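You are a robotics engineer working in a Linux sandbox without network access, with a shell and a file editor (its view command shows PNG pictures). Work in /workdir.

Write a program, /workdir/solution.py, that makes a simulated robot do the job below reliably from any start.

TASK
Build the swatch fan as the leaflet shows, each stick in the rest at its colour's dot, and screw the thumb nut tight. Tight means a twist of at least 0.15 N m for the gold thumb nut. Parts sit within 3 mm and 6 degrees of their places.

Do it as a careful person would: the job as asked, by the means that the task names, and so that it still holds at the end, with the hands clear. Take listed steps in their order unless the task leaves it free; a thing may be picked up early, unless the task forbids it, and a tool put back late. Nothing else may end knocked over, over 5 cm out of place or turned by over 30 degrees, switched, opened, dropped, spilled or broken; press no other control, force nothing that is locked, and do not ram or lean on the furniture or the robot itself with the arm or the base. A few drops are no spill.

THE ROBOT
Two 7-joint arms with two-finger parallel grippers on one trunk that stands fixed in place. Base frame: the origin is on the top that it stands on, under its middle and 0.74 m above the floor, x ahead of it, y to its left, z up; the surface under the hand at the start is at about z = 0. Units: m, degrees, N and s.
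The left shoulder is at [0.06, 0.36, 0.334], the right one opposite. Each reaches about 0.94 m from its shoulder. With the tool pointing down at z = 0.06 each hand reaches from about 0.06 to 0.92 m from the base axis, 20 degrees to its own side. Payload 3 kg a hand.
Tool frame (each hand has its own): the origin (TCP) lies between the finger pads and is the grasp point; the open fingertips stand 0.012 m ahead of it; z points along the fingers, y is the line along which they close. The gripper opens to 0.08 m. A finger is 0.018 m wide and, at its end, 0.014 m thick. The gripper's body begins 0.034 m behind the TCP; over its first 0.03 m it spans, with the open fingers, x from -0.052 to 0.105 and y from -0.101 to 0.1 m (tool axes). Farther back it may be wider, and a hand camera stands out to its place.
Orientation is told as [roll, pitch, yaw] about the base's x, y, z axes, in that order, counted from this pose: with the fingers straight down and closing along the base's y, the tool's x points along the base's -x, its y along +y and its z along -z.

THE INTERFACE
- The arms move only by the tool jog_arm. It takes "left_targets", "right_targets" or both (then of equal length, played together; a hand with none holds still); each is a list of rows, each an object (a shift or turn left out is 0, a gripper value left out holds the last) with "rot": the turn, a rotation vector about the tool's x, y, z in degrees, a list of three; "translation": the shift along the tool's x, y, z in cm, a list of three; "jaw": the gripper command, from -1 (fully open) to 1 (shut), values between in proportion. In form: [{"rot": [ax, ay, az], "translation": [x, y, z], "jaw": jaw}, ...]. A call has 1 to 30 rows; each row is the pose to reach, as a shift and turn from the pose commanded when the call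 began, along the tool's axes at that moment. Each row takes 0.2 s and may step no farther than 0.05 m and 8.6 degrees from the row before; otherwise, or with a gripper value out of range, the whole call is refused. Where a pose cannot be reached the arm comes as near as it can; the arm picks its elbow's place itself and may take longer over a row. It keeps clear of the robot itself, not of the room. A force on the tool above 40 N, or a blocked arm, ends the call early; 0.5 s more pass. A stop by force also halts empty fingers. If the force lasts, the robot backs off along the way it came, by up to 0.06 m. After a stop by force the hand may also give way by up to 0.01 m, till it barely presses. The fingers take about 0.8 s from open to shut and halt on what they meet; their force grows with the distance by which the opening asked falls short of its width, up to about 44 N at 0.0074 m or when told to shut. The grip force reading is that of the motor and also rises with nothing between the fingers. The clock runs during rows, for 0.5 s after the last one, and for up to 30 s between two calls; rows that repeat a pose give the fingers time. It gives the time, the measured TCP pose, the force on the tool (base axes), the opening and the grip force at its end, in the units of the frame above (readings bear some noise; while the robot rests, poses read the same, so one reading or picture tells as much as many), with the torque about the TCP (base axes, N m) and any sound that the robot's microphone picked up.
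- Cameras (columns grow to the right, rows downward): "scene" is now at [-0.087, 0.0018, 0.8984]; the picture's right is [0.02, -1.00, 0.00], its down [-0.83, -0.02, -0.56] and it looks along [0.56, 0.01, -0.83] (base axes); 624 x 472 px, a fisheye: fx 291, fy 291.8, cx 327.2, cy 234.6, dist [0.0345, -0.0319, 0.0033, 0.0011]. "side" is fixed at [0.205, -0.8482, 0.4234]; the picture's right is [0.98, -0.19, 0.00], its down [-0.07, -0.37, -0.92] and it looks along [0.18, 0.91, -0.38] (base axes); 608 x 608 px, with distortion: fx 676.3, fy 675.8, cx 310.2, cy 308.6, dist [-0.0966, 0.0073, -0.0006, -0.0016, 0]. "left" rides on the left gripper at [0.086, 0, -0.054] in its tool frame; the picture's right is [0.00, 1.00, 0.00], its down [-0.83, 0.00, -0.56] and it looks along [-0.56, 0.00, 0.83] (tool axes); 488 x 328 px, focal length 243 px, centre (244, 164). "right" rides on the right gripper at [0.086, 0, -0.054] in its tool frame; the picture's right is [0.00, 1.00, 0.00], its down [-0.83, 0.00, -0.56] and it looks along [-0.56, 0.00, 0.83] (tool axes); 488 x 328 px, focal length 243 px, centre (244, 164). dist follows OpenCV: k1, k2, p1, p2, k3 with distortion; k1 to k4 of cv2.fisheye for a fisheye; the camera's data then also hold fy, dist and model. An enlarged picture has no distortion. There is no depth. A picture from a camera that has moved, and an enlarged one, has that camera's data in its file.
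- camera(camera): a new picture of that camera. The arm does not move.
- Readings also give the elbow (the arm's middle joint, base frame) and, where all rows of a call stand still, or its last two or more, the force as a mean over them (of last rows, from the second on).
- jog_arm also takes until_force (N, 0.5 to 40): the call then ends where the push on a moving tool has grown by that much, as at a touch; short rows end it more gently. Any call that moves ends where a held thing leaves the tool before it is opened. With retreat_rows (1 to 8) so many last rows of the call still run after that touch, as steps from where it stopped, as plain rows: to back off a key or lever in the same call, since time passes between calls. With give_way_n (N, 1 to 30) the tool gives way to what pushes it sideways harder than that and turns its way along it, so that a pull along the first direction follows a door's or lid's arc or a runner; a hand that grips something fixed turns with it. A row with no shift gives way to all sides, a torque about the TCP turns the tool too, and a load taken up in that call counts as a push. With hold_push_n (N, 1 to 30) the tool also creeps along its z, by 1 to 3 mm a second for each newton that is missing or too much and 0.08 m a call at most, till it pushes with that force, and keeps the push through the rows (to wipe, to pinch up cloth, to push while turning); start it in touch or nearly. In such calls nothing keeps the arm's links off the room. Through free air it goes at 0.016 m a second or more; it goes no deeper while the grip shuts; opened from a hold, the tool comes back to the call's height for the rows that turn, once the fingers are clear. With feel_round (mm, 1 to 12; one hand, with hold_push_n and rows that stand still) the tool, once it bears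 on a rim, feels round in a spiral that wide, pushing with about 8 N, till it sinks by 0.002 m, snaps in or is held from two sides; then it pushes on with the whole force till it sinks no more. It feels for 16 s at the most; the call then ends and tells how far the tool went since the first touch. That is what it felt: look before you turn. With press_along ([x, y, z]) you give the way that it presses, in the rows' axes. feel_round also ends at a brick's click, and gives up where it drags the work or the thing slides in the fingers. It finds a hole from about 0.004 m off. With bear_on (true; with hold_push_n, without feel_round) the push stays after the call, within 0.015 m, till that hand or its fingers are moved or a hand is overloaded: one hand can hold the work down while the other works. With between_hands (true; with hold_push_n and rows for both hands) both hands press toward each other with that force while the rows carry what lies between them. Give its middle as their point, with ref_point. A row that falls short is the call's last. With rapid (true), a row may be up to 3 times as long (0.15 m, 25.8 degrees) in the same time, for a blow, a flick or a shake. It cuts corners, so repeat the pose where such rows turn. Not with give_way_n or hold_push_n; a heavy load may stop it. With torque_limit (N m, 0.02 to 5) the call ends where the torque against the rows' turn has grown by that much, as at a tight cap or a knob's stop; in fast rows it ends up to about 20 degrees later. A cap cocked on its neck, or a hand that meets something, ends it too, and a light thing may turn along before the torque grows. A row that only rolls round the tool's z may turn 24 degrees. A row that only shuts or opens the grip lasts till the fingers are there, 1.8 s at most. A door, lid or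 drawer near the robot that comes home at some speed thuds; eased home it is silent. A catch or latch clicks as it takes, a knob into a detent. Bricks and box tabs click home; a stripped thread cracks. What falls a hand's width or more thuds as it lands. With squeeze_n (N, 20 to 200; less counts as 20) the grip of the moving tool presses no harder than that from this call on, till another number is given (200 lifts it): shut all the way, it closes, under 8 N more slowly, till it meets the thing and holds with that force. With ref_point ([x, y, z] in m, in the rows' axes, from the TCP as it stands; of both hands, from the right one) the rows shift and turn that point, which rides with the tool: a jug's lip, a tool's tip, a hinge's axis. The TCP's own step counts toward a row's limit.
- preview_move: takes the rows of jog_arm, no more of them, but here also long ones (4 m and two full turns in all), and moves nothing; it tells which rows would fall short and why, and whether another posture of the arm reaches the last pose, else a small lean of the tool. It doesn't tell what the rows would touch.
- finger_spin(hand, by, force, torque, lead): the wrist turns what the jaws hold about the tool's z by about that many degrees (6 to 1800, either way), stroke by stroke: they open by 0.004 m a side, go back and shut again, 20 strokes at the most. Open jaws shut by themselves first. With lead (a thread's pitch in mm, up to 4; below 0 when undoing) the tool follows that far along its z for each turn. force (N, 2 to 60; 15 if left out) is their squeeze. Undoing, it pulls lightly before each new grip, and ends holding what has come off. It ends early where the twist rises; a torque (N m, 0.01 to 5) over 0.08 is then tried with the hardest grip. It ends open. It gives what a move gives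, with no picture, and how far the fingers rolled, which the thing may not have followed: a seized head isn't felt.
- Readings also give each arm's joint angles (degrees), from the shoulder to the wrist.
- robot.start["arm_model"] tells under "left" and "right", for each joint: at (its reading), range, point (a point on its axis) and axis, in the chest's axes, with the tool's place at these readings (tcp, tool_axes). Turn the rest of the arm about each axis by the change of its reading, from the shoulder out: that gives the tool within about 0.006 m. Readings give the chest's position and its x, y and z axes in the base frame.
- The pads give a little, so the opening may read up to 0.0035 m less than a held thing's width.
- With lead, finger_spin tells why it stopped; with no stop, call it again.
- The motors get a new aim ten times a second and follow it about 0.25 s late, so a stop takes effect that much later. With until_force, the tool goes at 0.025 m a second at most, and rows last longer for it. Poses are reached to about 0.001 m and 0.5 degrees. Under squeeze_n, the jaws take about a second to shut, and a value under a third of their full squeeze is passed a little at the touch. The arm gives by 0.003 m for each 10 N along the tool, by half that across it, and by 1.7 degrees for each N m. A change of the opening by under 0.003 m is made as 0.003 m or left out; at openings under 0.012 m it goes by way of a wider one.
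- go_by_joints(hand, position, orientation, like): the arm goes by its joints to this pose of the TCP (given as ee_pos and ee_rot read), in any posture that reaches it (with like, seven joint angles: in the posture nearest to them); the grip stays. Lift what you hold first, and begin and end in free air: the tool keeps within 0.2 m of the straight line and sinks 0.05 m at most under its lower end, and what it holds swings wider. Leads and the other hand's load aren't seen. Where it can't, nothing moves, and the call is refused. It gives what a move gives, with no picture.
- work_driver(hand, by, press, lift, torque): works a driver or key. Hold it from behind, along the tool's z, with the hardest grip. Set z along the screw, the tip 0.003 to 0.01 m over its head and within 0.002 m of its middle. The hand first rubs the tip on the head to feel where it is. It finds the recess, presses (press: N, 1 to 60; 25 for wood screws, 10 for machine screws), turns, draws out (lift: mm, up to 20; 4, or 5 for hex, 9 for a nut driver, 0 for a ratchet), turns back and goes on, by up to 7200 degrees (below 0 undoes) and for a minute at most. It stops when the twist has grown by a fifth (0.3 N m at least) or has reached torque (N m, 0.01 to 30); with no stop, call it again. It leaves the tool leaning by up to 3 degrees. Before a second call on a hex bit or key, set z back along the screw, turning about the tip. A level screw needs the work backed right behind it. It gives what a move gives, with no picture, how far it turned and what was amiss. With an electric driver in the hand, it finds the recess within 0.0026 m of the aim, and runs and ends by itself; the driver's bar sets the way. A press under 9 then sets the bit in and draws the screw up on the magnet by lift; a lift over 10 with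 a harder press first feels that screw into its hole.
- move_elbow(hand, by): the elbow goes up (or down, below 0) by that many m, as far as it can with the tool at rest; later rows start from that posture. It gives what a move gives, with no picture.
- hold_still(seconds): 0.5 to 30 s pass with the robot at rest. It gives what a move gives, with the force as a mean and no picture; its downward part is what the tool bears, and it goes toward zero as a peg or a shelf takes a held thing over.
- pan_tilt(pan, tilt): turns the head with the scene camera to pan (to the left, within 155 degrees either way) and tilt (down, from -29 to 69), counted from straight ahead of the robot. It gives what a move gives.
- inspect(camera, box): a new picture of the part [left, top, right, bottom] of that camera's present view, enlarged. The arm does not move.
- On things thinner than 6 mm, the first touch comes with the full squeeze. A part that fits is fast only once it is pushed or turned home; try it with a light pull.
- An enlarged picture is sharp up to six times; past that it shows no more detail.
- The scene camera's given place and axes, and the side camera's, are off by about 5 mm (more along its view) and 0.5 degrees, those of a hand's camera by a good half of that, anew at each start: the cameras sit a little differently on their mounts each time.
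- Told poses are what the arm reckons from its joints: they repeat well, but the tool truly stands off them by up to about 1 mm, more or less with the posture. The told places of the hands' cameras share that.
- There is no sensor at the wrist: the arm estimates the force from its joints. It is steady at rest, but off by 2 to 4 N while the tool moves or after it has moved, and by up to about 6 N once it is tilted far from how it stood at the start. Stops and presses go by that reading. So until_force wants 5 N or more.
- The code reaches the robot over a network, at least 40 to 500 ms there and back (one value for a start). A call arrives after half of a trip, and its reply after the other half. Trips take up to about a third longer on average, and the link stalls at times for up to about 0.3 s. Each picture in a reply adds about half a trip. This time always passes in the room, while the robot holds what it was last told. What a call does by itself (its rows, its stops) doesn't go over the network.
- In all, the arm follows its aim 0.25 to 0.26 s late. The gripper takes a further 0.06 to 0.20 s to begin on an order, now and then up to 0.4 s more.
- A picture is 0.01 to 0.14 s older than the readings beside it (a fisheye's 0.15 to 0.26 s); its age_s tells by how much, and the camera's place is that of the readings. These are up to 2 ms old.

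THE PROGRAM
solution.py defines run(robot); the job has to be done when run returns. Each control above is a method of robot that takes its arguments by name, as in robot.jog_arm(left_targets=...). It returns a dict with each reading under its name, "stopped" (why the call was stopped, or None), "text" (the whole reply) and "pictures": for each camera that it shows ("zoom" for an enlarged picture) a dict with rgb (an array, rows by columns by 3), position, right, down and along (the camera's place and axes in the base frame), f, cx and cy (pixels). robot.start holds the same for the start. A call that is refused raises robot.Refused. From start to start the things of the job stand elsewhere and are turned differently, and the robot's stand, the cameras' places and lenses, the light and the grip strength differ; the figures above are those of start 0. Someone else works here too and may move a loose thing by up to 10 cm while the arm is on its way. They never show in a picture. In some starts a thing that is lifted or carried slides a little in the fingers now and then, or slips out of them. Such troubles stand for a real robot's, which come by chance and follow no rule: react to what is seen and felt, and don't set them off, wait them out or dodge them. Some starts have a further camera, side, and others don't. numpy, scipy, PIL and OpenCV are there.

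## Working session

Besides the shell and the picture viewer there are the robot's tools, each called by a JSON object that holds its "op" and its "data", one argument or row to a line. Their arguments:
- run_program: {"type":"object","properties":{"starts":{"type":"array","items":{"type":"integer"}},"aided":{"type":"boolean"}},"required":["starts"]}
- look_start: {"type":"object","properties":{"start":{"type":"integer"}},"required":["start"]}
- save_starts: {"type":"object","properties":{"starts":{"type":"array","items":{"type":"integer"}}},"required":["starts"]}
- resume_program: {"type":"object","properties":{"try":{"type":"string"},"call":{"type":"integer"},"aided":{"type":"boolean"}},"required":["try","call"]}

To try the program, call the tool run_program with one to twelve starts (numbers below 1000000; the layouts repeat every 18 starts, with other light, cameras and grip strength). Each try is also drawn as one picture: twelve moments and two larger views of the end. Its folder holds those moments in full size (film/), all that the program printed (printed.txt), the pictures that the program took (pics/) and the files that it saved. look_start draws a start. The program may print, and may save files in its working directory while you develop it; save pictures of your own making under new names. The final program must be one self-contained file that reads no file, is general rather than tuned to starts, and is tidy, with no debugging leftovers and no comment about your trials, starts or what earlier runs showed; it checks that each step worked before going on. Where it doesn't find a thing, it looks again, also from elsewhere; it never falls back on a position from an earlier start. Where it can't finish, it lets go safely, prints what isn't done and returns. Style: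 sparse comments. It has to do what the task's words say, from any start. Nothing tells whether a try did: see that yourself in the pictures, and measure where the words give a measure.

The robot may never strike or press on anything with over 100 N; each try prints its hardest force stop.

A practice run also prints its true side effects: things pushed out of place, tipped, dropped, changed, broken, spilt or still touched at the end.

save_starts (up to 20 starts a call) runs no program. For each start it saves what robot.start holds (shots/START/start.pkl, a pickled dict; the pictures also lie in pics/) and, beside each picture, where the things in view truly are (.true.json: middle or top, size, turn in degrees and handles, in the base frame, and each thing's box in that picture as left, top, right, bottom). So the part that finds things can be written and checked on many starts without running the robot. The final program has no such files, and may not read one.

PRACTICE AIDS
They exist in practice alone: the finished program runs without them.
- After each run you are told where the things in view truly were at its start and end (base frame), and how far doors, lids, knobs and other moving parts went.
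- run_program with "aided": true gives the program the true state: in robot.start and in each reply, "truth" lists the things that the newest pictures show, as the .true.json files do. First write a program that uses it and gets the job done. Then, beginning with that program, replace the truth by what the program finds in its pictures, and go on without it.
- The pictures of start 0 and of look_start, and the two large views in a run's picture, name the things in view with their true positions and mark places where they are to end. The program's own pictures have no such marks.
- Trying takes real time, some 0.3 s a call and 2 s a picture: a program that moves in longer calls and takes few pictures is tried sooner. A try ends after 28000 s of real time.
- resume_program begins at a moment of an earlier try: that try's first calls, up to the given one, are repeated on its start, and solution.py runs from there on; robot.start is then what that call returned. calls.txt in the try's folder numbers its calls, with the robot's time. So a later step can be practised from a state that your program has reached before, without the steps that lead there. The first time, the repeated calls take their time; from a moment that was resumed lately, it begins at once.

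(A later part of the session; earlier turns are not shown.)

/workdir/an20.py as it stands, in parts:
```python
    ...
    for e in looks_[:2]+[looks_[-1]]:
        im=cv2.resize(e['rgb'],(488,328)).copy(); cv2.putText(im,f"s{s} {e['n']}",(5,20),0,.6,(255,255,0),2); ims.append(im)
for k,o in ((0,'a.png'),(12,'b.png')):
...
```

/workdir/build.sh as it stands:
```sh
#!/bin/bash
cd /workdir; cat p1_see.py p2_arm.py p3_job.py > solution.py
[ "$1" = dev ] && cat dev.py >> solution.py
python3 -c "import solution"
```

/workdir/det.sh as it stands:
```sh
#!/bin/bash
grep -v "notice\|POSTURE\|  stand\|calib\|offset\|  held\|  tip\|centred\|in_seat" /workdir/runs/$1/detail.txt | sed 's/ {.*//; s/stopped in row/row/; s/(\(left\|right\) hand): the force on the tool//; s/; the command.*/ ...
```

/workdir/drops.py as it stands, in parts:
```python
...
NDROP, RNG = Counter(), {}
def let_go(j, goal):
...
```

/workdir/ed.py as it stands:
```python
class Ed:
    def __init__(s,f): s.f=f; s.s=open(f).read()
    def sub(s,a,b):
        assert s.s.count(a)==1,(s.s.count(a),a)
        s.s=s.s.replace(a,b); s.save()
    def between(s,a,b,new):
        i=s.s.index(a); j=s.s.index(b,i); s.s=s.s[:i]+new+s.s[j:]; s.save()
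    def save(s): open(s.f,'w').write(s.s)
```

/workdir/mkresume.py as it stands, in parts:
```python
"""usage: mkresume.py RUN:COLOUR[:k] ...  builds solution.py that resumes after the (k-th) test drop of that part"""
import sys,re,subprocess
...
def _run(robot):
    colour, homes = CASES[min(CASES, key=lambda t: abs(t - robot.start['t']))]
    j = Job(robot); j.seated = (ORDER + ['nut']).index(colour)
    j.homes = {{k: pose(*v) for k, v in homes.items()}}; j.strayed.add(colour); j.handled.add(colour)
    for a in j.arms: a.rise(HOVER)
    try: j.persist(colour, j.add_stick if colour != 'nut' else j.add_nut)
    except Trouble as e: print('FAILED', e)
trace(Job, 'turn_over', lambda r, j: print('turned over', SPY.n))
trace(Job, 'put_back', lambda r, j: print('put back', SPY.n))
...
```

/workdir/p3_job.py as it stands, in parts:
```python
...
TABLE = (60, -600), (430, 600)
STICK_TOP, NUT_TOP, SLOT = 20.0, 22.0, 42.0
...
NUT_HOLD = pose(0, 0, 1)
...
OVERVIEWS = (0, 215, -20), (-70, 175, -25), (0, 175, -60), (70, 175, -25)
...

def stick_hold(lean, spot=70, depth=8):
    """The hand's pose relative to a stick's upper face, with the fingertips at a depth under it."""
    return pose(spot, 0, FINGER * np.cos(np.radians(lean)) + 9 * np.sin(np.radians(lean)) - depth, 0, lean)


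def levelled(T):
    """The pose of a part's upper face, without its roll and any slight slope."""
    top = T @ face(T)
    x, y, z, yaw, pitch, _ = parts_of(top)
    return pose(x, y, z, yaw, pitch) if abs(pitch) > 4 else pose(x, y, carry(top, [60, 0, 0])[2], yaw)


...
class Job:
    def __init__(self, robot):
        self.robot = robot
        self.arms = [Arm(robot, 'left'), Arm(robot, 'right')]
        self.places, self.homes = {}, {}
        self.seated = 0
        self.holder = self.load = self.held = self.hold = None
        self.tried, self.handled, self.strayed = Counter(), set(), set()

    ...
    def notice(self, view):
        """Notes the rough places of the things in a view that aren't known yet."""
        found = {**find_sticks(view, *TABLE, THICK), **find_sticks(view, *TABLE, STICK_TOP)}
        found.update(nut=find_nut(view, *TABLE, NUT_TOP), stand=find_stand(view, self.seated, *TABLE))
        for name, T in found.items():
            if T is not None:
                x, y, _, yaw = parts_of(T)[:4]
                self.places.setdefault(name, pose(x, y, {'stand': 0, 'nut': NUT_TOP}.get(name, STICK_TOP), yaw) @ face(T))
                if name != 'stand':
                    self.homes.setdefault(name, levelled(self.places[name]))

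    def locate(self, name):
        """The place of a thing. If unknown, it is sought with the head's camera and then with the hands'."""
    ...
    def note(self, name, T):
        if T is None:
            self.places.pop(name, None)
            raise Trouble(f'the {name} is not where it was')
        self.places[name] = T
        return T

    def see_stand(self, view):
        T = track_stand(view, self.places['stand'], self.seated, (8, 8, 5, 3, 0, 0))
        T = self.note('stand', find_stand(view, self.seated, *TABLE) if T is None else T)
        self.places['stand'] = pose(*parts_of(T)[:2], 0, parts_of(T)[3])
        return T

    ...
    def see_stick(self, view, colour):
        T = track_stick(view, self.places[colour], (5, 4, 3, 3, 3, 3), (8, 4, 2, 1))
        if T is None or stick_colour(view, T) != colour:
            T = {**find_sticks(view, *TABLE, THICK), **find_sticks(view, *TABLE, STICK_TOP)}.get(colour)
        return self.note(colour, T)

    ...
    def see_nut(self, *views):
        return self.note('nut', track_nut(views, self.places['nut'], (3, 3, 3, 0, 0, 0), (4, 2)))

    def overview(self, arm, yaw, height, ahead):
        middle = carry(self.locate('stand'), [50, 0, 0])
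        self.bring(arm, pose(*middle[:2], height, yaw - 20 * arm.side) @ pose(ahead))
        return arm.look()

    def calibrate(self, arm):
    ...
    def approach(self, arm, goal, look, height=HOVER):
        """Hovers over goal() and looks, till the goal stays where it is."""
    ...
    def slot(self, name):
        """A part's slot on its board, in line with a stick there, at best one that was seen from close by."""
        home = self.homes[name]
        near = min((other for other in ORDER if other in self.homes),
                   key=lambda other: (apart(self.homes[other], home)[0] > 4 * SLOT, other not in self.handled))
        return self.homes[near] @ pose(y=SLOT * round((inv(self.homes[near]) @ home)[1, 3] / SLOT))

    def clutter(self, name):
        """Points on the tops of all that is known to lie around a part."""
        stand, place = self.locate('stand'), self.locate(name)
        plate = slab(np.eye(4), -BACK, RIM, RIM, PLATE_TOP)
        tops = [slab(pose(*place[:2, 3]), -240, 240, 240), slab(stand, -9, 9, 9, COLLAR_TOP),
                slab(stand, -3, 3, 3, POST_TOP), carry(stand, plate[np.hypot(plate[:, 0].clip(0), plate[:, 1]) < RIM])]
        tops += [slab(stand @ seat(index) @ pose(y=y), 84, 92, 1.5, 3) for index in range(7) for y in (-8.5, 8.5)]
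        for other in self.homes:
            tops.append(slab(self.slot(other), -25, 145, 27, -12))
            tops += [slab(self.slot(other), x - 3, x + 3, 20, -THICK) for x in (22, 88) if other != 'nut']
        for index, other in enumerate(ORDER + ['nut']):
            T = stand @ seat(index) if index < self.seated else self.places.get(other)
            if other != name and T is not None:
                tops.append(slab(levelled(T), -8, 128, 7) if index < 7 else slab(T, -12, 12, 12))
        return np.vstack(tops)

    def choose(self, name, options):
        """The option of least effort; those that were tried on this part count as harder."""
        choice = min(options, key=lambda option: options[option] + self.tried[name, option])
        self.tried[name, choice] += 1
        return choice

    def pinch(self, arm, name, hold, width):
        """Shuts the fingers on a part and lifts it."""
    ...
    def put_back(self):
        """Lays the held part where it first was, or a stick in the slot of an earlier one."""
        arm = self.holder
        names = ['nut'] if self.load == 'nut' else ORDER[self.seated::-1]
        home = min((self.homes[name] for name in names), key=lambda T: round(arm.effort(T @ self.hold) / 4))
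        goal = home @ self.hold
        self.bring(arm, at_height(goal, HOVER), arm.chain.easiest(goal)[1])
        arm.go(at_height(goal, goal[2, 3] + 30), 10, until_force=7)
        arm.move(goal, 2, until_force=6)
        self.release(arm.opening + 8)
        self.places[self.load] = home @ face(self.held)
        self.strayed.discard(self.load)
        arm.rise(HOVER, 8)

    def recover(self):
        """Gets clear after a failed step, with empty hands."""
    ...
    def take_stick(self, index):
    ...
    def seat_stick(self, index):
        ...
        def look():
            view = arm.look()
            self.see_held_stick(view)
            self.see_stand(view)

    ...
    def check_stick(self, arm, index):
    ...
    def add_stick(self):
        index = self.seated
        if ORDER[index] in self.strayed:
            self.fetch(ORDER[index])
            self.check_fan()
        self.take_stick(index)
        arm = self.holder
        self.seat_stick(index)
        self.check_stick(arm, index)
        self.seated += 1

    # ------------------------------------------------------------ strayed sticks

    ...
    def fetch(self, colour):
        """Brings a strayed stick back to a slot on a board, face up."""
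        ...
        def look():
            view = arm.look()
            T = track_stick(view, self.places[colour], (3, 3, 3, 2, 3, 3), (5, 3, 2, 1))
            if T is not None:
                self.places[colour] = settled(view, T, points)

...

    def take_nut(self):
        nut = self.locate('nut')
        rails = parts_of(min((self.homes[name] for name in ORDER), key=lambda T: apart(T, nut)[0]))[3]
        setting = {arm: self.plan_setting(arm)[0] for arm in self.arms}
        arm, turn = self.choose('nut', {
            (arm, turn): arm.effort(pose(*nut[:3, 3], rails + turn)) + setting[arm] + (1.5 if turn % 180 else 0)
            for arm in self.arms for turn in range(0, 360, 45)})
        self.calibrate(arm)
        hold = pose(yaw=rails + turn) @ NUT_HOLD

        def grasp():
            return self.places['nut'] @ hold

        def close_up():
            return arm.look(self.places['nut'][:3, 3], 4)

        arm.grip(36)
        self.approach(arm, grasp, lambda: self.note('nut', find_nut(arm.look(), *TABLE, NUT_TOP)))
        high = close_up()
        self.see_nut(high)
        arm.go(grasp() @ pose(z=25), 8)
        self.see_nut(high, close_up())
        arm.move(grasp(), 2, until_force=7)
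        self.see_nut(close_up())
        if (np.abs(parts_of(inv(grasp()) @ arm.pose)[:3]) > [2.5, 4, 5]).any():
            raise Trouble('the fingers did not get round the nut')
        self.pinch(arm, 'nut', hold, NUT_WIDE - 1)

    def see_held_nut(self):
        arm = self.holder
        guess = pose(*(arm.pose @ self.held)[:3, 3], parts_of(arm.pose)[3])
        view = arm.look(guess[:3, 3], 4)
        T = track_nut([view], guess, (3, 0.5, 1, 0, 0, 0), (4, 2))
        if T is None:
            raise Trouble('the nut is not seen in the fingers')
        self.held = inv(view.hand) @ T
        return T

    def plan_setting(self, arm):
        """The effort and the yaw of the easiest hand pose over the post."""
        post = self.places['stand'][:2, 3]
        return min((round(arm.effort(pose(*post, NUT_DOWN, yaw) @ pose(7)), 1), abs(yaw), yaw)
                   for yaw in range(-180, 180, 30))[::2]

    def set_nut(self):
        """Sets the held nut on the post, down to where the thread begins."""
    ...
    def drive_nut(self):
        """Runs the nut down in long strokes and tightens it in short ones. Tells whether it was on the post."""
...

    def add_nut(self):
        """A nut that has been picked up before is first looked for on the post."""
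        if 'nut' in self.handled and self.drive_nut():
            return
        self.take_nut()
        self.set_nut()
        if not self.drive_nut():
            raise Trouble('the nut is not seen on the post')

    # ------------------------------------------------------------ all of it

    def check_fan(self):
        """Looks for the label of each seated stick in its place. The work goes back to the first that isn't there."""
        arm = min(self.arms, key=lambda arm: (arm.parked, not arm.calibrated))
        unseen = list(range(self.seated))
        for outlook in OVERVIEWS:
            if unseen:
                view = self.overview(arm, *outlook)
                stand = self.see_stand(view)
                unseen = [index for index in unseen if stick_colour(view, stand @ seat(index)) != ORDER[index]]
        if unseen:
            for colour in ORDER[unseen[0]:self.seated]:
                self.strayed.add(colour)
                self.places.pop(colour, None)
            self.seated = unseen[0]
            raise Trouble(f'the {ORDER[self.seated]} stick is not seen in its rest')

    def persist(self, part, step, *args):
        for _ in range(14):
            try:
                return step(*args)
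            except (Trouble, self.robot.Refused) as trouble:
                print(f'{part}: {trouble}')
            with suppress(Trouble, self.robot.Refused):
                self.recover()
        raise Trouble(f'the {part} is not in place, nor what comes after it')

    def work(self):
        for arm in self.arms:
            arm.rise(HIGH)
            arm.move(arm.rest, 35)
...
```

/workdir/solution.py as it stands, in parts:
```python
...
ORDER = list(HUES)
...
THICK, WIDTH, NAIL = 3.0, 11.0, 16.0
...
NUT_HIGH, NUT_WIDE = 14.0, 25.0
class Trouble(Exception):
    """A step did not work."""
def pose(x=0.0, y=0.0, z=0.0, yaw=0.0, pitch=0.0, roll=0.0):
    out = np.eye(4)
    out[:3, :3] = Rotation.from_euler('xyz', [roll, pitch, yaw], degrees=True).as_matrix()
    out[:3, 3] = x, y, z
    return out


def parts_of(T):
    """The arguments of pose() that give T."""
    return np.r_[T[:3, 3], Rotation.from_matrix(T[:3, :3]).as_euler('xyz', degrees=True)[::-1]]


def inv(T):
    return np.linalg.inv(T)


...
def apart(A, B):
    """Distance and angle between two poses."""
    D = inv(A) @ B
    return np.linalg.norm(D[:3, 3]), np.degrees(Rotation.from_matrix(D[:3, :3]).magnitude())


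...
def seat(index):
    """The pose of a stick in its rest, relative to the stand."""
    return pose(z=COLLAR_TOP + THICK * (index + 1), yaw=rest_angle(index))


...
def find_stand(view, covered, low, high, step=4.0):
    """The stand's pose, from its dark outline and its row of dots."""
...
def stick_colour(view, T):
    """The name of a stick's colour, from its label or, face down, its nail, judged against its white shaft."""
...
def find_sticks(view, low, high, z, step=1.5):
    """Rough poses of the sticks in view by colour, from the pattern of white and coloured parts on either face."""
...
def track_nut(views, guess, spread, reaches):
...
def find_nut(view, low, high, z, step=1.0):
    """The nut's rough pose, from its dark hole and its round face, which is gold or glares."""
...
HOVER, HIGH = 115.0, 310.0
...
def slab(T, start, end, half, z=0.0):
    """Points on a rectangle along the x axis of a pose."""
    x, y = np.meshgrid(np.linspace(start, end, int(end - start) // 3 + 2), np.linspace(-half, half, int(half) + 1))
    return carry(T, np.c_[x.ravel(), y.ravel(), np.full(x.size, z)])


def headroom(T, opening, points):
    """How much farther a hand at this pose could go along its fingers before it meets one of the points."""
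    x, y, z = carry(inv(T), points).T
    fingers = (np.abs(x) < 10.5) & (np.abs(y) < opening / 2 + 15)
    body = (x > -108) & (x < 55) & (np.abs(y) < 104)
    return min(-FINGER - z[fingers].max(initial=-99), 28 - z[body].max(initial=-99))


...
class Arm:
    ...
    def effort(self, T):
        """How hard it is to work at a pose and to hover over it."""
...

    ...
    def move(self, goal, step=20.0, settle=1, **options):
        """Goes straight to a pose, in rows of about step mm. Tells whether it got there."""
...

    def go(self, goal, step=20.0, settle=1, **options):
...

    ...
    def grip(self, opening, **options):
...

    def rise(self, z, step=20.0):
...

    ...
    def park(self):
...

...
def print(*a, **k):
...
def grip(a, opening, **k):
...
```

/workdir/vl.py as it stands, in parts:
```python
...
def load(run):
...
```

```bash
cd /workdir && cat > ed1.py <<'E'
from ed import Ed
e=Ed('p3_job.py')
e.sub('''        self.seated = 0
''','''        self.seated, self.tight = 0, False
''')
e.sub('''        found.update(nut=find_nut(view, *TABLE, NUT_TOP), stand=find_stand(view, self.seated, *TABLE))
''','''        found.update(nut=seek_nut(view), stand=find_stand(view, self.seated, *TABLE))
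''')
e.sub('''        found = {**find_sticks(view, *TABLE, THICK), **find_sticks(view, *TABLE, STICK_TOP)}
        found.update(nut=seek_nut(view), stand=find_stand(view, self.seated, *TABLE))
''','''        found = dict(seek_sticks(view), nut=seek_nut(view), stand=find_stand(view, self.seated, *TABLE))
''')
e.sub('''            T = {**find_sticks(view, *TABLE, THICK), **find_sticks(view, *TABLE, STICK_TOP)}.get(colour)
''','''            T = seek_sticks(view).get(colour)
''')
e.sub('''def stick_hold(lean''','''def seek_sticks(view):
    return {**find_sticks(view, *TABLE, THICK), **find_sticks(view, *TABLE, STICK_TOP)}


def seek_nut(view):
    found = (find_nut(view, *TABLE, z) for z in (NUT_TOP, 45))
    return next((T for T in found if T is not None), None)


def stick_hold(lean''')
e.sub('''        return self.note('nut', track_nut(views, self.places['nut'], (3, 3, 3, 0, 0, 0), (4, 2)))
''','''        T = track_nut(views, self.places['nut'], (6, 6, 9, 0, 0, 0), (4, 2))
        if T is None and 'nut' in self.strayed:
            T = track_nut(views, self.places['nut'], (8, 8, 12, 0, 15, 15), (6, 4, 2))
        return self.note('nut', None if T is None else pose(*T[:3, 3]))
''')
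e.sub('''        for index, other in enumerate(ORDER + ['nut']):
            T = stand @ seat(index) if index < self.seated else self.places.get(other)
            if other != name and T is not None:
                tops.append(slab(levelled(T), -8, 128, 7) if index < 7 else slab(T, -12, 12, 12))
        return np.vstack(tops)
''','''        tops += [slab(stand @ seat(index), -8, 128, 7) for index in range(self.seated)]
        for other in self.places.keys() - {name, 'stand', *ORDER[:self.seated]}:
            T = levelled(self.places[other]) if other in self.handled | {'nut'} else self.slot(other)
            tops.append(slab(T, -12, 12, 12) if other == 'nut' else slab(T, -8, 128, 7))
        return np.vstack(tops)
''')
e.sub('''        """Lays the held part where it first was, or a stick in the slot of an earlier one."""
        arm = self.holder
        names = ['nut'] if self.load == 'nut' else ORDER[self.seated::-1]
        home = min((self.homes[name] for name in names), key=lambda T: round(arm.effort(T @ self.hold) / 4))
''','''        """Lays the held part where it first was, or a stick in another slot that has become free."""
        arm = self.holder
        others = [T for name, T in self.places.items() if name != self.load]
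        homes = [self.homes[name] for name in (['nut'] if self.load == 'nut' else ORDER) if name in self.handled]
        home = min(homes[::-1], key=lambda T: (any(apart(T, other)[0] < 15 for other in others),
                                               round(arm.effort(T @ self.hold) / 4)))
''')
e.sub('''        index = self.seated
        if ORDER[index] in self.strayed:
            self.fetch(ORDER[index])
            self.check_fan()
        self.take_stick(index)
        arm = self.holder
        self.seat_stick(index)
        self.check_stick(arm, index)
        self.seated += 1
''','''        index = self.seated
        if ORDER[index] in self.strayed:
            self.fetch(ORDER[index])
            self.check_fan()
            return
        self.take_stick(index)
        arm = self.holder
        self.seat_stick(index)
        self.check_stick(arm, index)
        self.seated += 1
''')
e.between("    def take_nut(self):","    def see_held_nut(",'''    def take_nut(self):
        nut, points = self.locate('nut'), self.clutter('nut')
        holds = {yaw: pose(yaw=yaw) @ NUT_HOLD for yaw in range(0, 360, 30)}
        room = {yaw: min(headroom(nut @ hold, 42, points), 0) for yaw, hold in holds.items()}
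        setting = {arm: self.plan_setting(arm)[0] for arm in self.arms}
        arm, yaw = self.choose('nut', {(arm, yaw): arm.effort(nut @ holds[yaw]) + setting[arm] - room[yaw]
                                       for arm in self.arms for yaw in holds})
        self.calibrate(arm)

        def grasp():
            return self.places['nut'] @ holds[yaw]

        def close_up():
            return arm.look(self.places['nut'][:3, 3], 4)

        arm.grip(36)
        self.approach(arm, grasp, lambda: self.note('nut', seek_nut(arm.look())))
        high = close_up()
        self.see_nut(high)
        arm.go(grasp() @ pose(z=25), 8, until_force=8)
        self.see_nut(high, close_up())
        if headroom(grasp(), 36, points) < room[yaw] - 3:
            raise Trouble('the nut lies too near another thing for this hold')
        arm.move(grasp(), 2, until_force=7)
        self.see_nut(close_up())
        if (np.abs(parts_of(inv(grasp()) @ arm.pose)[:3]) > [2.5, 4, 8 if 'nut' in self.strayed else 5]).any():
            self.strayed.add('nut')
            raise Trouble('the fingers did not get round the nut')
        self.pinch(arm, 'nut', holds[yaw], NUT_WIDE - 1)

''')
i=e.s.index("    def add_nut(self):")
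e.s=e.s[:i]+'''    def add_nut(self):
        """A nut that has been picked up before is first looked for on the post."""
        self.tight = 'nut' in self.handled and self.drive_nut()
        if self.tight:
            return
        self.take_nut()
        if 'nut' in self.strayed:
            self.put_back()
            self.check_fan()
            return
        self.set_nut()
        self.tight = self.drive_nut()
        if not self.tight:
            raise Trouble('the nut is not seen on the post')

    # ------------------------------------------------------------ all of it

    def missing(self):
        """The colours of those seated sticks whose labels are not seen in their places."""
        arm = min(self.arms, key=lambda arm: (arm.parked, not arm.calibrated))
        unseen = ORDER[:self.seated]
        for outlook in OVERVIEWS:
            if unseen:
                view = self.overview(arm, *outlook)
                stand = self.see_stand(view)
                unseen = [colour for colour in unseen if stick_colour(view, stand @ seat(ORDER.index(colour))) != colour]
        return unseen

    def check_fan(self):
        """Takes the work back over any sticks that have been knocked off the top of the fan."""
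        for colour in self.missing()[::-1]:
            if colour == ORDER[self.seated - 1]:
                self.seated -= 1
                self.strayed.add(colour)
                self.places.pop(colour, None)

    def build(self):
        failures = Counter()
        for _ in range(100):
            part, step = (f'{ORDER[self.seated]} stick', self.add_stick) if self.seated < 7 else ('nut', self.add_nut)
            try:
                step()
            except (Trouble, self.robot.Refused) as trouble:
                print(f'{part}: {trouble}')
                failures[part] += 1
                with suppress(Trouble, self.robot.Refused):
                    self.recover()
            if self.tight or failures[part] == 14:
                break
        if not self.tight:
            raise Trouble(f'the {part} is not in place, nor what comes after it')
        unseen = self.missing()
        if unseen:
            raise Trouble('these sticks are not seen in their rests: ' + ', '.join(unseen))

    def work(self):
        try:
            for arm in self.arms:
                arm.rise(HIGH)
                arm.move(arm.rest, 35)
            self.build()
            print('The fan is built and the nut is tight.')
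        except (Trouble, self.robot.Refused) as trouble:
            print(f'Not done: {trouble}.')
        for arm in self.arms:
            with suppress(Trouble, self.robot.Refused):
                arm.park()


def run(robot):
    Job(robot).work()
'''
e.save()
e=Ed('mkresume.py')
e.sub('''j.strayed.add(colour); j.handled.add(colour)
''','''j.strayed.add(colour); j.handled.update((ORDER + ['nut'])[:j.seated + 1])
    j.places = {{k: T for k, T in j.homes.items() if k not in j.handled}}
''')
e.sub('''    try: j.persist(colour, j.add_stick if colour != 'nut' else j.add_nut)
    except Trouble as e: print('FAILED', e)
''','''    first = j.seated
    for _ in range(14):
        try: (j.add_stick if j.seated < 7 else j.add_nut)()
        except (Trouble, robot.Refused) as e:
            print('trouble:', e)
            with suppress(Trouble, robot.Refused): j.recover()
        if j.seated > first or j.tight: return print('RECOVERED')
    print('FAILED')
''')
E
python3 ed1.py && ./build.sh dev && cat > nutdrops.py <<'E'


# ================================================================ dev: nut drops only
PER_STICK = 0
def _run(robot):
    j = Job(robot)
    for arm in j.arms:
        arm.rise(HIGH); arm.move(arm.rest, 35)
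    fails = 0
    while NDROP['nut'] < 7 and fails < 5:
        try:
            j.take_nut()
            if 'nut' in j.strayed:
                j.put_back(); fails = 0
            else:
                let_go(j, pose(*j.places['stand'][:2, 3], 100, j.plan_setting(j.holder)[1]))
        except (Trouble, robot.Refused) as e:
            if 'test' not in str(e): print('trouble:', e); fails += 1
            with suppress(Trouble, robot.Refused): j.recover()
            if 'found' in str(e): fails += 3
E
cat drops.py nutdrops.py >> solution.py
```

```text
(no output)
```

{"op": "run_program", "data": {
  "starts": [2,3,8,9,12,13]
}}

```text
start 2: the program ran to its end; ended at 309 s after 165 calls; force stops 1, the hardest at 40 N; side effects: none; picture: runs/034_start2/film.png
truly, at the start (base frame, m): swatch stand middle [0.237, -0.049, 0.028], turned 158.0 degrees; purple display stick middle [0.297, 0.199, 0.019], turned -90.0 degrees; blue display stick middle [0.309, -0.289, 0.019], turned -90.0 degrees; teal display stick middle [0.309, -0.331, 0.019], turned -90.0 degrees; green display stick middle [0.297, 0.283, 0.019], turned -90.0 degrees; yellow display stick middle [0.298, 0.157, 0.019], turned -90.0 degrees; orange display stick middle [0.309, -0.247, 0.019], turned -90.0 degrees; red display stick middle [0.297, 0.241, 0.019], turned -90.0 degrees; gold thumb nut middle [0.305, -0.373, 0.015], turned 90.0 degrees; swatch fan leaflet middle [0.53, 0.014, 0.133], turned -86.0 degrees; parts board middle [0.31, -0.31, 0.009], turned -90.0 degrees
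truly, at the end (base frame, m): swatch stand middle [0.237, -0.049, 0.028], turned 158.0 degrees; purple display stick middle [0.297, 0.199, 0.019], turned -90.0 degrees; blue display stick middle [0.309, -0.289, 0.019], turned -90.0 degrees; teal display stick middle [0.309, -0.331, 0.019], turned -90.0 degrees; green display stick middle [0.297, 0.283, 0.019], turned -90.0 degrees; yellow display stick middle [0.298, 0.157, 0.019], turned -90.0 degrees; orange display stick middle [0.309, -0.247, 0.019], turned -90.0 degrees; red display stick middle [0.297, 0.241, 0.019], turned -90.0 degrees; gold thumb nut middle [0.279, -0.068, 0.021], turned 84.0 degrees; swatch fan leaflet middle [0.53, 0.014, 0.133], turned -86.0 degrees; parts board middle [0.31, -0.31, 0.009], turned -90.0 degrees; parts board middle [0.298, 0.22, 0.009], turned -90.0 degrees; purple towel middle [0.368, 0.464, 0.023], its own corners [[0.29, 0.528, 0.003], [0.362, 0.411, 0.002], [0.479, 0.407, 0.003], [0.334, 0.546, 0.011]], 25% lying open
TEST DROP nut call 37 0.95 [ 263.  -22.  115. -131.]
put back 69
TEST DROP nut call 84 0.86 [277. -69. 115. 128.]
trouble: the fingers did not get round the nut
trouble: the fingers did not get round the nut
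trouble: the fingers did not get round the nut
trouble: the nut is not where it was
trouble: the fingers did not get round the nut
END t 308.9 calls 165

start 3: the program ran to its end; ended at 692 s after 380 calls; force stops 0; side effects: none; picture: runs/034_start3/film.png
truly, at the start (base frame, m): swatch stand middle [0.316, -0.042, 0.028], turned -84.0 degrees; purple display stick middle [0.324, 0.211, 0.019], turned -93.0 degrees; blue display stick middle [0.285, -0.303, 0.019], turned -89.0 degrees; teal display stick middle [0.286, -0.345, 0.019], turned -89.0 degrees; green display stick middle [0.328, 0.294, 0.019], turned -93.0 degrees; yellow display stick middle [0.322, 0.169, 0.019], turned -93.0 degrees; orange display stick middle [0.285, -0.261, 0.019], turned -89.0 degrees; red display stick middle [0.326, 0.252, 0.019], turned -93.0 degrees; gold thumb nut middle [0.275, -0.381, 0.015], turned 102.0 degrees; swatch fan leaflet middle [0.562, -0.161, 0.133], turned -86.0 degrees; parts board middle [0.286, -0.324, 0.009], turned -89.0 degrees
truly, at the end (base frame, m): swatch stand middle [0.316, -0.042, 0.028], turned -84.0 degrees; purple display stick middle [0.324, 0.211, 0.019], turned -93.0 degrees; blue display stick middle [0.285, -0.303, 0.019], turned -89.0 degrees; teal display stick middle [0.289, -0.348, 0.019], turned -89.0 degrees; green display stick middle [0.328, 0.294, 0.019], turned -93.0 degrees; yellow display stick middle [0.322, 0.169, 0.019], turned -93.0 degrees; orange display stick middle [0.285, -0.261, 0.019], turned -89.0 degrees; red display stick middle [0.326, 0.252, 0.019], turned -93.0 degrees; gold thumb nut middle [0.198, -0.419, 0.011], turned -172.0 degrees; parts board middle [0.286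, -0.324, 0.009], turned -89.0 degrees; swatch fan leaflet middle [0.562, -0.161, 0.133], turned -86.0 degrees
     TEXT left joints allow a turn about the tool's z of: [300.0, -70.0] | heard: thud
TEST DROP nut call 42 0.88 [ 261. -102.  116.   76.]
trouble: the left hand did not get to its goal
put back 98
trouble: the fingers did not get round the nut
trouble: the fingers did not get round the nut
trouble: the fingers did not get round the nut
put back 154
trouble: the fingers did not get round the nut
put back 186
trouble: the fingers did not get round the nut
trouble: the fingers did not get round the nut
put back 230
trouble: the fingers did not get round the nut
put back 262
trouble: the fingers did not get round the nut
trouble: the fingers did not get round the nut
trouble: the left arm did not get to its goal
trouble: the nut was not found
END t None calls 380

start 8: the program ran to its end; ended at 540 s after 330 calls; force stops 0; side effects: none; picture: runs/034_start8/film.png
truly, at the start (base frame, m): swatch stand middle [0.319, 0.065, 0.028], turned -85.0 degrees; purple display stick middle [0.309, 0.299, 0.019], turned -90.0 degrees; blue display stick middle [0.307, -0.203, 0.019], turned -90.0 degrees; teal display stick middle [0.308, -0.245, 0.019], turned -90.0 degrees; green display stick middle [0.309, 0.383, 0.019], turned -90.0 degrees; yellow display stick middle [0.309, 0.257, 0.019], turned -90.0 degrees; orange display stick middle [0.307, -0.161, 0.019], turned -90.0 degrees; red display stick middle [0.309, 0.341, 0.019], turned -90.0 degrees; gold thumb nut middle [0.261, -0.295, 0.015], turned 104.0 degrees; swatch fan leaflet middle [0.58, 0.119, 0.133], turned -77.0 degrees; parts board middle [0.31, 0.32, 0.009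], turned -90.0 degrees
truly, at the end (base frame, m): swatch stand middle [0.319, 0.066, 0.028], turned -85.0 degrees; purple display stick middle [0.309, 0.299, 0.019], turned -90.0 degrees; blue display stick middle [0.307, -0.212, 0.019], turned -74.0 degrees; teal display stick middle [0.308, -0.245, 0.019], turned -90.0 degrees; green display stick middle [0.309, 0.383, 0.019], turned -90.0 degrees; yellow display stick middle [0.309, 0.257, 0.019], turned -90.0 degrees; orange display stick middle [0.313, -0.183, 0.019], turned -76.0 degrees; red display stick middle [0.309, 0.341, 0.019], turned -90.0 degrees; gold thumb nut middle [0.299, -0.157, 0.015], turned 75.0 degrees; parts board middle [0.308, -0.224, 0.009], turned -90.0 degrees; swatch fan leaflet middle [0.58, 0.119, 0.133], turned -77.0 degrees
trouble: the nut lies too near another thing for this hold
TEST DROP nut call 47 0.4 [ 266. -165.  115.   35.]
trouble: the nut lies too near another thing for this hold
put back 90
TEST DROP nut call 104 0.18 [ 266. -239.  115.   15.]
put back 138
     TEXT left joints allow a turn about the tool's z of: [220.0, -100.0] | heard: thud
TEST DROP nut call 155 0.82 [266.  -6. 114.  71.]
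put back 189
TEST DROP nut call 204 0.73 [266. -42. 114.  64.]
trouble: the right arm did not get to its goal
trouble: the nut lies too near another thing for this hold
trouble: the nut lies too near another thing for this hold
trouble: the left arm did not get to its goal
trouble: the fingers did not get round the nut
END t 540.1 calls 330

start 9: the program ran to its end; ended at 246 s after 135 calls; force stops 0; side effects: none; picture: runs/034_start9/film.png
truly, at the start (base frame, m): swatch stand middle [0.228, 0.038, 0.028], turned -14.0 degrees; purple display stick middle [0.31, 0.253, 0.019], turned -92.0 degrees; blue display stick middle [0.276, -0.247, 0.019], turned -92.0 degrees; teal display stick middle [0.274, -0.289, 0.019], turned -92.0 degrees; green display stick middle [0.313, 0.337, 0.019], turned -92.0 degrees; yellow display stick middle [0.308, 0.211, 0.019], turned -92.0 degrees; orange display stick middle [0.277, -0.205, 0.019], turned -92.0 degrees; red display stick middle [0.311, 0.295, 0.019], turned -92.0 degrees; gold thumb nut middle [0.268, -0.331, 0.015], turned 88.0 degrees; swatch fan leaflet middle [0.565, 0.033, 0.133], turned -83.0 degrees; parts board middle [0.276, -0.268, 0.009], turned -92.0 degrees; parts board middle [0.311, 0.274, 0.009], turned -92.0 degrees
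truly, at the end (base frame, m): swatch stand middle [0.228, 0.038, 0.028], turned -14.0 degrees; purple display stick middle [0.31, 0.253, 0.019], turned -92.0 degrees; blue display stick middle [0.276, -0.247, 0.019], turned -92.0 degrees; teal display stick middle [0.274, -0.289, 0.019], turned -92.0 degrees; green display stick middle [0.313, 0.337, 0.019], turned -92.0 degrees; yellow display stick middle [0.308, 0.211, 0.019], turned -92.0 degrees; orange display stick middle [0.277, -0.205, 0.019], turned -92.0 degrees; red display stick middle [0.311, 0.295, 0.019], turned -92.0 degrees; gold thumb nut middle [0.245, -0.067, 0.014], turned -172.0 degrees; parts board middle [0.276, -0.268, 0.009], turned -92.0 degrees; swatch fan leaflet middle [0.565, 0.033, 0.133], turned -83.0 degrees; parts board middle [0.311, 0.274, 0.009], turned -92.0 degrees
     TEXT left joints allow a turn about the tool's z of: [270.0, -60.0] | heard: thud
TEST DROP nut call 39 0.8 [227. -89. 113.  46.]
trouble: the nut lies too near another thing for this hold
trouble: the left hand did not get to its goal
trouble: the nut lies too near another thing for this hold
trouble: the nut is not where it was
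trouble: the nut lies too near another thing for this hold
END t 245.8 calls 135

start 12: the program ran to its end; ended at 758 s after 415 calls; force stops 0; side effects: none; picture: runs/034_start12/film.png
truly, at the start (base frame, m): swatch stand middle [0.295, 0.003, 0.028], turned -81.0 degrees; purple display stick middle [0.335, 0.256, 0.019], turned -94.0 degrees; blue display stick middle [0.275, -0.239, 0.019], turned -91.0 degrees; teal display stick middle [0.274, -0.281, 0.019], turned -91.0 degrees; green display stick middle [0.341, 0.34, 0.019], turned -94.0 degrees; yellow display stick middle [0.332, 0.214, 0.019], turned -94.0 degrees; orange display stick middle [0.276, -0.197, 0.019], turned -91.0 degrees; red display stick middle [0.338, 0.298, 0.019], turned -94.0 degrees; gold thumb nut middle [0.269, -0.322, 0.015], turned 89.0 degrees; swatch fan leaflet middle [0.569, 0.123, 0.133], turned -83.0 degrees; parts board middle [0.275, -0.26, 0.009], turned -91.0 degrees; parts board middle [0.337, 0.277, 0.009], turned -94.0 degrees
truly, at the end (base frame, m): swatch stand middle [0.294, 0.002, 0.028], turned -81.0 degrees; purple display stick middle [0.335, 0.256, 0.019], turned -94.0 degrees; blue display stick middle [0.276, -0.248, 0.019], turned -91.0 degrees; teal display stick middle [0.274, -0.281, 0.019], turned -91.0 degrees; green display stick middle [0.341, 0.34, 0.019], turned -94.0 degrees; yellow display stick middle [0.332, 0.214, 0.019], turned -94.0 degrees; orange display stick middle [0.28, -0.227, 0.019], turned -86.0 degrees; red display stick middle [0.338, 0.298, 0.019], turned -94.0 degrees; gold thumb nut middle [0.287, -0.19, 0.021], turned 9.0 degrees; parts board middle [0.275, -0.26, 0.009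], turned -91.0 degrees; swatch fan leaflet middle [0.569, 0.123, 0.133], turned -83.0 degrees
TEST DROP nut call 39 0.66 [ 247. -128.  115.  154.]
put back 72
TEST DROP nut call 88 0.88 [249. -50. 114.  51.]
put back 121
TEST DROP nut call 138 0.6 [ 252. -152.  114.   31.]
trouble: the nut is not where it was
trouble: the nut is not where it was
put back 209
trouble: the nut lies too near another thing for this hold
TEST DROP nut call 233 1.0 [244.  -6. 115. 120.]
put back 277
TEST DROP nut call 302 0.57 [ 263. -161.  115.   32.]
trouble: the nut is not where it was
trouble: the nut is not where it was
trouble: the nut is not where it was
trouble: the nut is not where it was
trouble: the nut is not where it was
END t None calls 415

start 13: the program ran to its end; ended at 461 s after 227 calls; force stops 0; side effects: none; picture: runs/034_start13/film.png
truly, at the start (base frame, m): swatch stand middle [0.326, -0.03, 0.028], turned -90.0 degrees; purple display stick middle [0.315, 0.205, 0.019], turned -87.0 degrees; blue display stick middle [0.323, -0.288, 0.019], turned -86.0 degrees; teal display stick middle [0.326, -0.33, 0.019], turned -86.0 degrees; green display stick middle [0.311, 0.289, 0.019], turned -87.0 degrees; yellow display stick middle [0.317, 0.163, 0.019], turned -87.0 degrees; orange display stick middle [0.32, -0.246, 0.019], turned -86.0 degrees; red display stick middle [0.313, 0.247, 0.019], turned -87.0 degrees; gold thumb nut middle [0.325, -0.372, 0.015], turned 94.0 degrees; swatch fan leaflet middle [0.594, -0.104, 0.133], turned -98.0 degrees; parts board middle [0.325, -0.309, 0.009], turned -86.0 degrees
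truly, at the end (base frame, m): swatch stand middle [0.326, -0.03, 0.028], turned -90.0 degrees; purple display stick middle [0.315, 0.205, 0.019], turned -87.0 degrees; blue display stick middle [0.323, -0.288, 0.019], turned -86.0 degrees; teal display stick middle [0.326, -0.33, 0.019], turned -86.0 degrees; green display stick middle [0.311, 0.289, 0.019], turned -87.0 degrees; yellow display stick middle [0.317, 0.163, 0.019], turned -87.0 degrees; orange display stick middle [0.32, -0.247, 0.019], turned -86.0 degrees; red display stick middle [0.313, 0.247, 0.019], turned -87.0 degrees; gold thumb nut middle [0.032, -0.045, 0.013], turned 39.0 degrees; parts board middle [0.326, -0.31, 0.009], turned -86.0 degrees; swatch fan leaflet middle [0.594, -0.104, 0.133], turned -98.0 degrees
trouble: the left hand did not get to its goal
put back 65
     TEXT left joints allow a turn about the tool's z of: [270.0, -120.0] | heard: thud
TEST DROP nut call 80 0.55 [ 324. -213.  114.   50.]
trouble: the nut was not found
trouble: the nut was not found
END t None calls 227
```

```bash
cd /workdir && for s in 13 3; do echo == $s; ./det.sh 034_start$s | grep -v "strokes" | head -60 | cut -c1-200; done
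```

```text
== 13
CHOOSE nut left 300
   nut 26 [ 324.19 -372.04   21.58] in hand [ -6.69   4.62 -93.66]
   nut 28 [ 324.18 -372.     21.66] in hand [  0.33   0.13 -26.29]
   nut 30 [ 324.19 -371.84   21.85] in hand [-0.76 -0.15 -0.53]
  # 32 jog_arm left 56.9 [0.325, -0.372, 0.0594] [0.0, 0.0, -60.0]  F [0.1, 0.2, -0.2] 0.0 17.2 row 7 (left hand): the held thing left the tool
trouble: the left hand did not get to its goal
CHOOSE nut left 120
   nut 53 [ 324.25 -371.11   21.23] in hand [  5.76  -4.32 -93.9 ]
   nut 55 [ 324.85 -371.72   22.54] in hand [ -1.02  -0.47 -24.86]
   nut 57 [ 324.66 -371.47   21.83] in hand [-0.33 -0.38 -1.59]
   pinch 59 24.0 24.0
  # 63 jog_arm left 124.8 [0.3252, -0.3726, 0.0343] [0.1, -0.1, 120.0]  F [0.1, 0.5, 2.7] 0.0 19.3 row 13  changed by as much as was asked
put back 65
CHOOSE nut left 270
   nut 70 [ 331.36 -367.81   22.18] in hand [ -4.13   7.61 -93.17]
   nut 72 [ 331.28 -367.73   22.32] in hand [ -0.32   0.04 -26.38]
   nut 74 [ 331.29 -367.36   21.91] in hand [-0.4  -0.1  -1.18]
   pinch 76 23.8 24.0
     heard: thud
TEST DROP nut call 80 0.55 [ 324. -213.  114.   50.]
  # 106 go_by_joints REFUSED it found no way there; nothing moved
  # SHORT 107 right [340.   237.93 306.51   0.66  -0.51  -0.2 ] [340.  295.8 280.    0.4  -0.2   0. ] [64.9 32.3  2.6 80.2 -1.7 67.5 67.4]
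  # 140 go_by_joints REFUSED it found no way there; nothing moved
  # SHORT 141 right [340.   238.61 306.38  91.36   0.52  -0.95] [340.  294.9 280.  117.6   0.5  -0.6] [ 65.5  32.    2.   80.6  -2.   67.2 -49.7]
trouble: the nut was not found
  # 156 go_by_joints REFUSED it found no way there; nothing moved
  # SHORT 157 left [ 340.   -240.32  307.89  -90.93    0.36    0.6 ] [ 339.99 -300.64  280.5  -119.      0.4     0.4 ] [ 65.9  33.2   1.6  78.7  -1.5  68.  -51.2]
  # 179 go_by_joints REFUSED it found no way there; nothing moved
  # SHORT 180 right [340.   236.05 306.16   0.37  -0.32  -0.11] [340.3 294.6 279.8   0.3  -0.1  -0.1] [65.8 32.2  1.4 80.3 -0.9 67.6 67. ]
  # 213 go_by_joints REFUSED it found no way there; nothing moved
  # SHORT 214 right [340.   238.27 306.74  90.92   0.33  -0.76] [339.7 295.7 280.4 117.8   0.4  -0.7] [ 66.   32.1   1.5  80.5  -1.7  67.1 -50. ]
trouble: the nut was not found
END t None calls 227
== 3
CHOOSE nut left 270
  # 24 go_by_joints REFUSED it found no way there; nothing moved
  # 26 go_by_joints REFUSED it found no way there; nothing moved
   nut 29 [ 276.52 -381.04   21.67] in hand [ 13.54  -3.63 -93.22]
   nut 31 [ 276.41 -381.63   20.78] in hand [  0.89   0.28 -26.41]
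   nut 33 [ 276.38 -380.28   22.05] in hand [-1.22  0.3   0.48]
   pinch 35 23.8 33.0
  # 37 go_by_joints REFUSED it found no way there; nothing moved
  # SHORT 38 left [ 238.45 -323.64  115.    -71.67    1.      1.38] [ 261.58 -358.17  115.4   -82.6     0.4     0.5 ] [ 50.5  56.9  35.7  72.8 -34.5  61.2   7.8]
  # 39 go_by_joints REFUSED it found no way there; nothing moved
     heard: thud
TEST DROP nut call 42 0.88 [ 261. -102.  116.   76.]
CHOOSE nut left 240
   nut 59 [262.52 -89.85  24.66] in hand [ 10.62  -4.4  -90.67]
   nut 61 [263.55 -88.4   27.36] in hand [ -1.69   0.27 -23.09]
   nut 63 [263.67 -88.44  27.73] in hand [ 0.    0.21 -0.4 ]
  # 65 jog_arm left 112.5 [0.2631, -0.0873, 0.0682] [-0.2, 0.0, -120.1]  F [0.2, 1.6, 0.0] 0.0 25.1 row 8 (left hand): the held thing left the tool
trouble: the left hand did not get to its goal
CHOOSE nut left 300
   nut 82 [263.9  -88.24  26.31] in hand [  2.69 -10.82 -88.28]
   nut 84 [263.76 -87.86  26.97] in hand [  0.32  -0.16 -25.67]
   nut 86 [263.66 -87.45  27.84] in hand [-0.07 -0.47 -0.21]
   pinch 88 23.8 32.8
  # 91 go_by_joints REFUSED it found no way there; nothing moved
  # 93 go_by_joints REFUSED it found no way there; nothing moved
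put back 98
CHOOSE nut left 180
  # 100 go_by_joints REFUSED it found no way there; nothing moved
  # 102 go_by_joints REFUSED it found no way there; nothing moved
   nut 105 [ 273.93 -381.22   19.25] in hand [  2.55   0.81 -95.86]
   nut 107 [ 275.43 -380.79   21.87] in hand [ -1.92  -0.07 -23.56]
  # 108 jog_arm left 196.2 [0.2737, -0.382, 0.0318] [-0.1, 0.1, 179.9]  F [0.0, 1.7, 3.6] 0.0355 0.0 row 11  changed by as much as was asked
   nut 109 [ 275.36 -381.15   21.36] in hand [ -0.87  -1.14 -10.36]
trouble: the fingers did not get round the nut
CHOOSE nut left 150
  # 112 go_by_joints REFUSED it found no way there; nothing moved
   nut 115 [ 274.79 -380.66   20.52] in hand [ -0.02   0.6  -94.34]
   nut 117 [ 275.43 -380.93   21.74] in hand [ -1.34   1.15 -24.9 ]
  # 118 jog_arm left 213.3 [0.2744, -0.3798, 0.0321] [0.1, -0.2, 150.1]  F [-1.7, 0.2, 2.2] 0.0355 0.0 row 11  changed by as much as was asked
   nut 119 [ 275.39 -381.07   21.65] in hand [ -0.73   0.72 -10.26]
trouble: the fingers did not get round the nut
CHOOSE nut left 330
  # 122 go_by_joints REFUSED it found no way there; nothing moved
  # 124 go_by_joints REFUSED it found no way there; nothing moved
   nut 127 [ 275.47 -380.66   21.09] in hand [  0.22  -0.26 -92.92]
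   nut 129 [ 275.06 -380.57   21.77] in hand [  0.08  -0.12 -24.64]
  # 130 jog_arm left 235.5 [0.2746, -0.3805, 0.032] [0.0, -0.1, -29.9]  F [0.8, 1.9, 3.0] 0.0355 0.0 row 11  changed by as much as was asked
   nut 131 [ 275.1  -380.85   21.41] in hand [ -0.05  -0.1  -10.46]
trouble: the fingers did not get round the nut
CHOOSE nut left 120
  # 134 go_by_joints REFUSED it found no way there; nothing moved
  # 136 go_by_joints REFUSED it found no way there; nothing moved
   nut 139 [ 275.14 -380.99   21.39] in hand [ -0.51  -0.15 -93.2 ]
   nut 141 [ 275.1  -380.74   20.97] in hand [ -0.14   0.07 -25.4 ]
   nut 143 [ 275.2  -381.14   21.57] in hand [-1.   -0.09 -0.19]
   pinch 145 23.8 32.8
  # 147 go_by_joints REFUSED it found no way there; nothing moved
  # 149 go_by_joints REFUSED it found no way there; nothing moved
put back 154
CHOOSE nut left 180
```

```bash
cd /workdir && cat > an23.py <<'E'
from vl import *
ims=[]
for s,k in ((2,-2),(9,-2),(12,-2),(8,-1),(3,None),(13,None)):
    L=[e for e in load(f'034_start{s}') if e['tag'] in('look','notice')]
    if k is None:
        sel=[e for e in L if e['tag']=='notice'][-14:]
        sel=[sel[0],sel[2],sel[3]]
    else: sel=[e for e in L if e['tag']=='look'][-3:]
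    row=[]
    for e in sel:
        im=cv2.resize(e['rgb'],(400,270)).copy(); cv2.putText(im,f"s{s} {e['n']}",(5,20),0,.6,(255,255,0),2); row.append(im)
    ims.append(np.hstack(row))
cv2.imwrite('a.png',np.vstack(ims)[...,::-1])
E
python3 an23.py; for s in 2 9 12 8; do echo == $s; ./det.sh 034_start$s | grep -v "strokes\|REFUSED" | tail -22 | cut -c1-150; done
```

```text
== 2
trouble: the fingers did not get round the nut
CHOOSE nut left 30
   nut 111 [278.64 -67.59  26.25] in hand [  1.02  -1.01 -88.68]
   nut 113 [277.83 -68.14  27.87] in hand [ -1.24  -0.35 -24.34]
  # 114 jog_arm left 217.2 [0.2793, -0.0683, 0.0456] [-0.1, -0.1, 30.1]  F [-0.6, -0.1, 1.4] 0.0359 0.0 row 7  changed by as much as was asked
   nut 115 [277.45 -68.49  27.58] in hand [ -1.06   0.29 -17.75]
trouble: the fingers did not get round the nut
CHOOSE nut left 270
   nut 120 [277.83 -68.21  26.49] in hand [ -0.08   0.46 -87.81]
   nut 122 [277.74 -67.52  27.63] in hand [ -0.91   0.38 -24.23]
  # 123 jog_arm left 234.1 [0.2783, -0.0683, 0.0454] [0.4, -0.1, -90.0]  F [0.8, -1.4, -1.2] 0.0359 0.1 row 7  changed by as much as was asked
   nut 124 [277.85 -67.34  27.59] in hand [ -0.76  -0.07 -17.54]
trouble: the fingers did not get round the nut
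CHOOSE nut right 210
trouble: the nut is not where it was
CHOOSE nut right 90
   nut 160 [278.87 -65.94  24.35] in hand [ -1.2   -6.11 -90.85]
   nut 162 [278.7  -68.18  28.27] in hand [ -2.73  -0.3  -22.11]
  # 163 jog_arm right 305.1 [0.2788, -0.0663, 0.0453] [0.0, 0.0, 89.8]  F [-0.4, -1.3, 1.4] 0.0363 0.0 row 5  changed by as much as was asked
   nut 164 [278.68 -67.04  26.83] in hand [ -0.36   0.11 -18.22]
trouble: the fingers did not get round the nut
END t 308.9 calls 165
== 9
   nut 57 [252.69 -74.64  17.18] in hand [  3.47  -0.45 -97.94]
   nut 59 [252.79 -74.81  17.42] in hand [  0.12   0.4  -25.78]
trouble: the nut lies too near another thing for this hold
CHOOSE nut left 120
   nut 64 [253.46 -76.13  20.52] in hand [ -1.42   0.02 -94.11]
   nut 66 [252.63 -74.61  17.38] in hand [  1.69   0.14 -29.  ]
  # 67 jog_arm left 112.0 [0.2526, -0.0755, 0.0262] [-0.2, -0.1, 120.1]  F [2.0, -0.8, -0.5] 0.0361 0.0 row 13  changed by as much as was asked
   nut 68 [253.74 -76.6   18.93] in hand [-1.08  0.18 -7.22]
  # 70 jog_arm left 116.3 [0.2525, -0.075, 0.0665] [-0.1, -0.1, 120.1]  F [0.9, 0.5, -0.6] 0.0 22.7 row 8 (left hand): the held thing left the tool
trouble: the left hand did not get to its goal
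CHOOSE nut left 120
   nut 89 [245.39 -72.29  18.55] in hand [  3.02   1.2  -96.06]
   nut 91 [244.99 -71.77  17.37] in hand [  0.27   0.49 -27.29]
trouble: the nut lies too near another thing for this hold
CHOOSE nut right 120
   nut 114 [245.05 -72.9   20.26] in hand [ -1.19   0.81 -95.03]
trouble: the nut is not where it was
CHOOSE nut left 150
   nut 132 [244.1  -71.74  16.85] in hand [  4.47   0.13 -97.43]
   nut 134 [244.27 -71.79  17.15] in hand [ -0.3    0.2  -25.71]
trouble: the nut lies too near another thing for this hold
END t 245.8 calls 135
== 12
   nut 260 [243.25  -5.04  64.81] in hand [-34.73  -5.68 -50.38]
   nut 262 [243.59  -4.9   64.44] in hand [  0.24   0.05 -26.39]
   nut 264 [243.36  -5.37  64.75] in hand [-0.45 -0.19 -0.49]
   pinch 266 23.8 34.8
put back 277
CHOOSE nut left 300
   nut 292 [ 270.79 -322.74   22.44] in hand [  0.28   0.78 -92.72]
   nut 294 [ 270.93 -323.04   21.88] in hand [  0.18  -0.18 -26.9 ]
   nut 296 [ 270.68 -323.02   22.08] in hand [-0.13 -0.48 -0.9 ]
   pinch 298 23.8 34.8
TEST DROP nut call 302 0.57 [ 263. -161.  115.   32.]
CHOOSE nut left 210
trouble: the nut is not where it was
CHOOSE nut left 330
trouble: the nut is not where it was
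CHOOSE nut left 0
trouble: the nut is not where it was
CHOOSE nut left 30
trouble: the nut is not where it was
CHOOSE nut left 180
trouble: the nut is not where it was
END t None calls 415
== 8
   nut 267 [ 295.97 -119.95   13.33] in hand [   5.5     3.18 -102.29]
   nut 269 [ 296.14 -120.05   13.65] in hand [ -0.17  -0.31 -25.6 ]
trouble: the nut lies too near another thing for this hold
CHOOSE nut left 30
   nut 288 [ 297.28 -119.95   12.06] in hand [   4.     16.47 -103.09]
   nut 290 [ 296.52 -120.61   13.74] in hand [ -1.01   0.24 -24.35]
trouble: the nut lies too near another thing for this hold
CHOOSE nut left 120
   nut 297 [ 297.37 -120.66   15.17] in hand [ -0.74   0.06 -99.88]
   nut 299 [ 296.78 -119.82   13.33] in hand [  1.11   0.57 -27.88]
  # 300 jog_arm left 486.0 [0.2967, -0.1204, 0.0202] [0.1, 0.1, 120.0]  F [0.7, -0.6, 1.5] 0.036 0.1 row 14  changed by as much as was asked
   nut 301 [ 297.24 -120.81   14.04] in hand [-0.5   0.42 -5.9 ]
   pinch 303 23.2 43.8
  # 305 go_by_joints left 492.7 [0.2936, -0.1638, 0.1159] [0.3, -0.1, 120.1] [58.9, 23.3, 7.0, 122.3, -4.3, 34.7, -171.1] F [1.1, -0.6, -0.6] 0.0 34.0
trouble: the left arm did not get to its goal
CHOOSE nut left 180
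   nut 325 [ 298.33 -156.38   20.35] in hand [  0.73   1.23 -94.79]
   nut 327 [ 299.   -156.36   21.48] in hand [  0.04   0.73 -24.73]
  # 328 jog_arm left 535.9 [0.2987, -0.1561, 0.0321] [0.2, -0.2, 179.9]  F [-0.4, -1.4, 0.3] 0.036 0.1 row 10  changed by as much as was asked
   nut 329 [ 300.09 -156.27   22.08] in hand [-0.53  0.57 -9.79]
trouble: the fingers did not get round the nut
END t 540.1 calls 330
```

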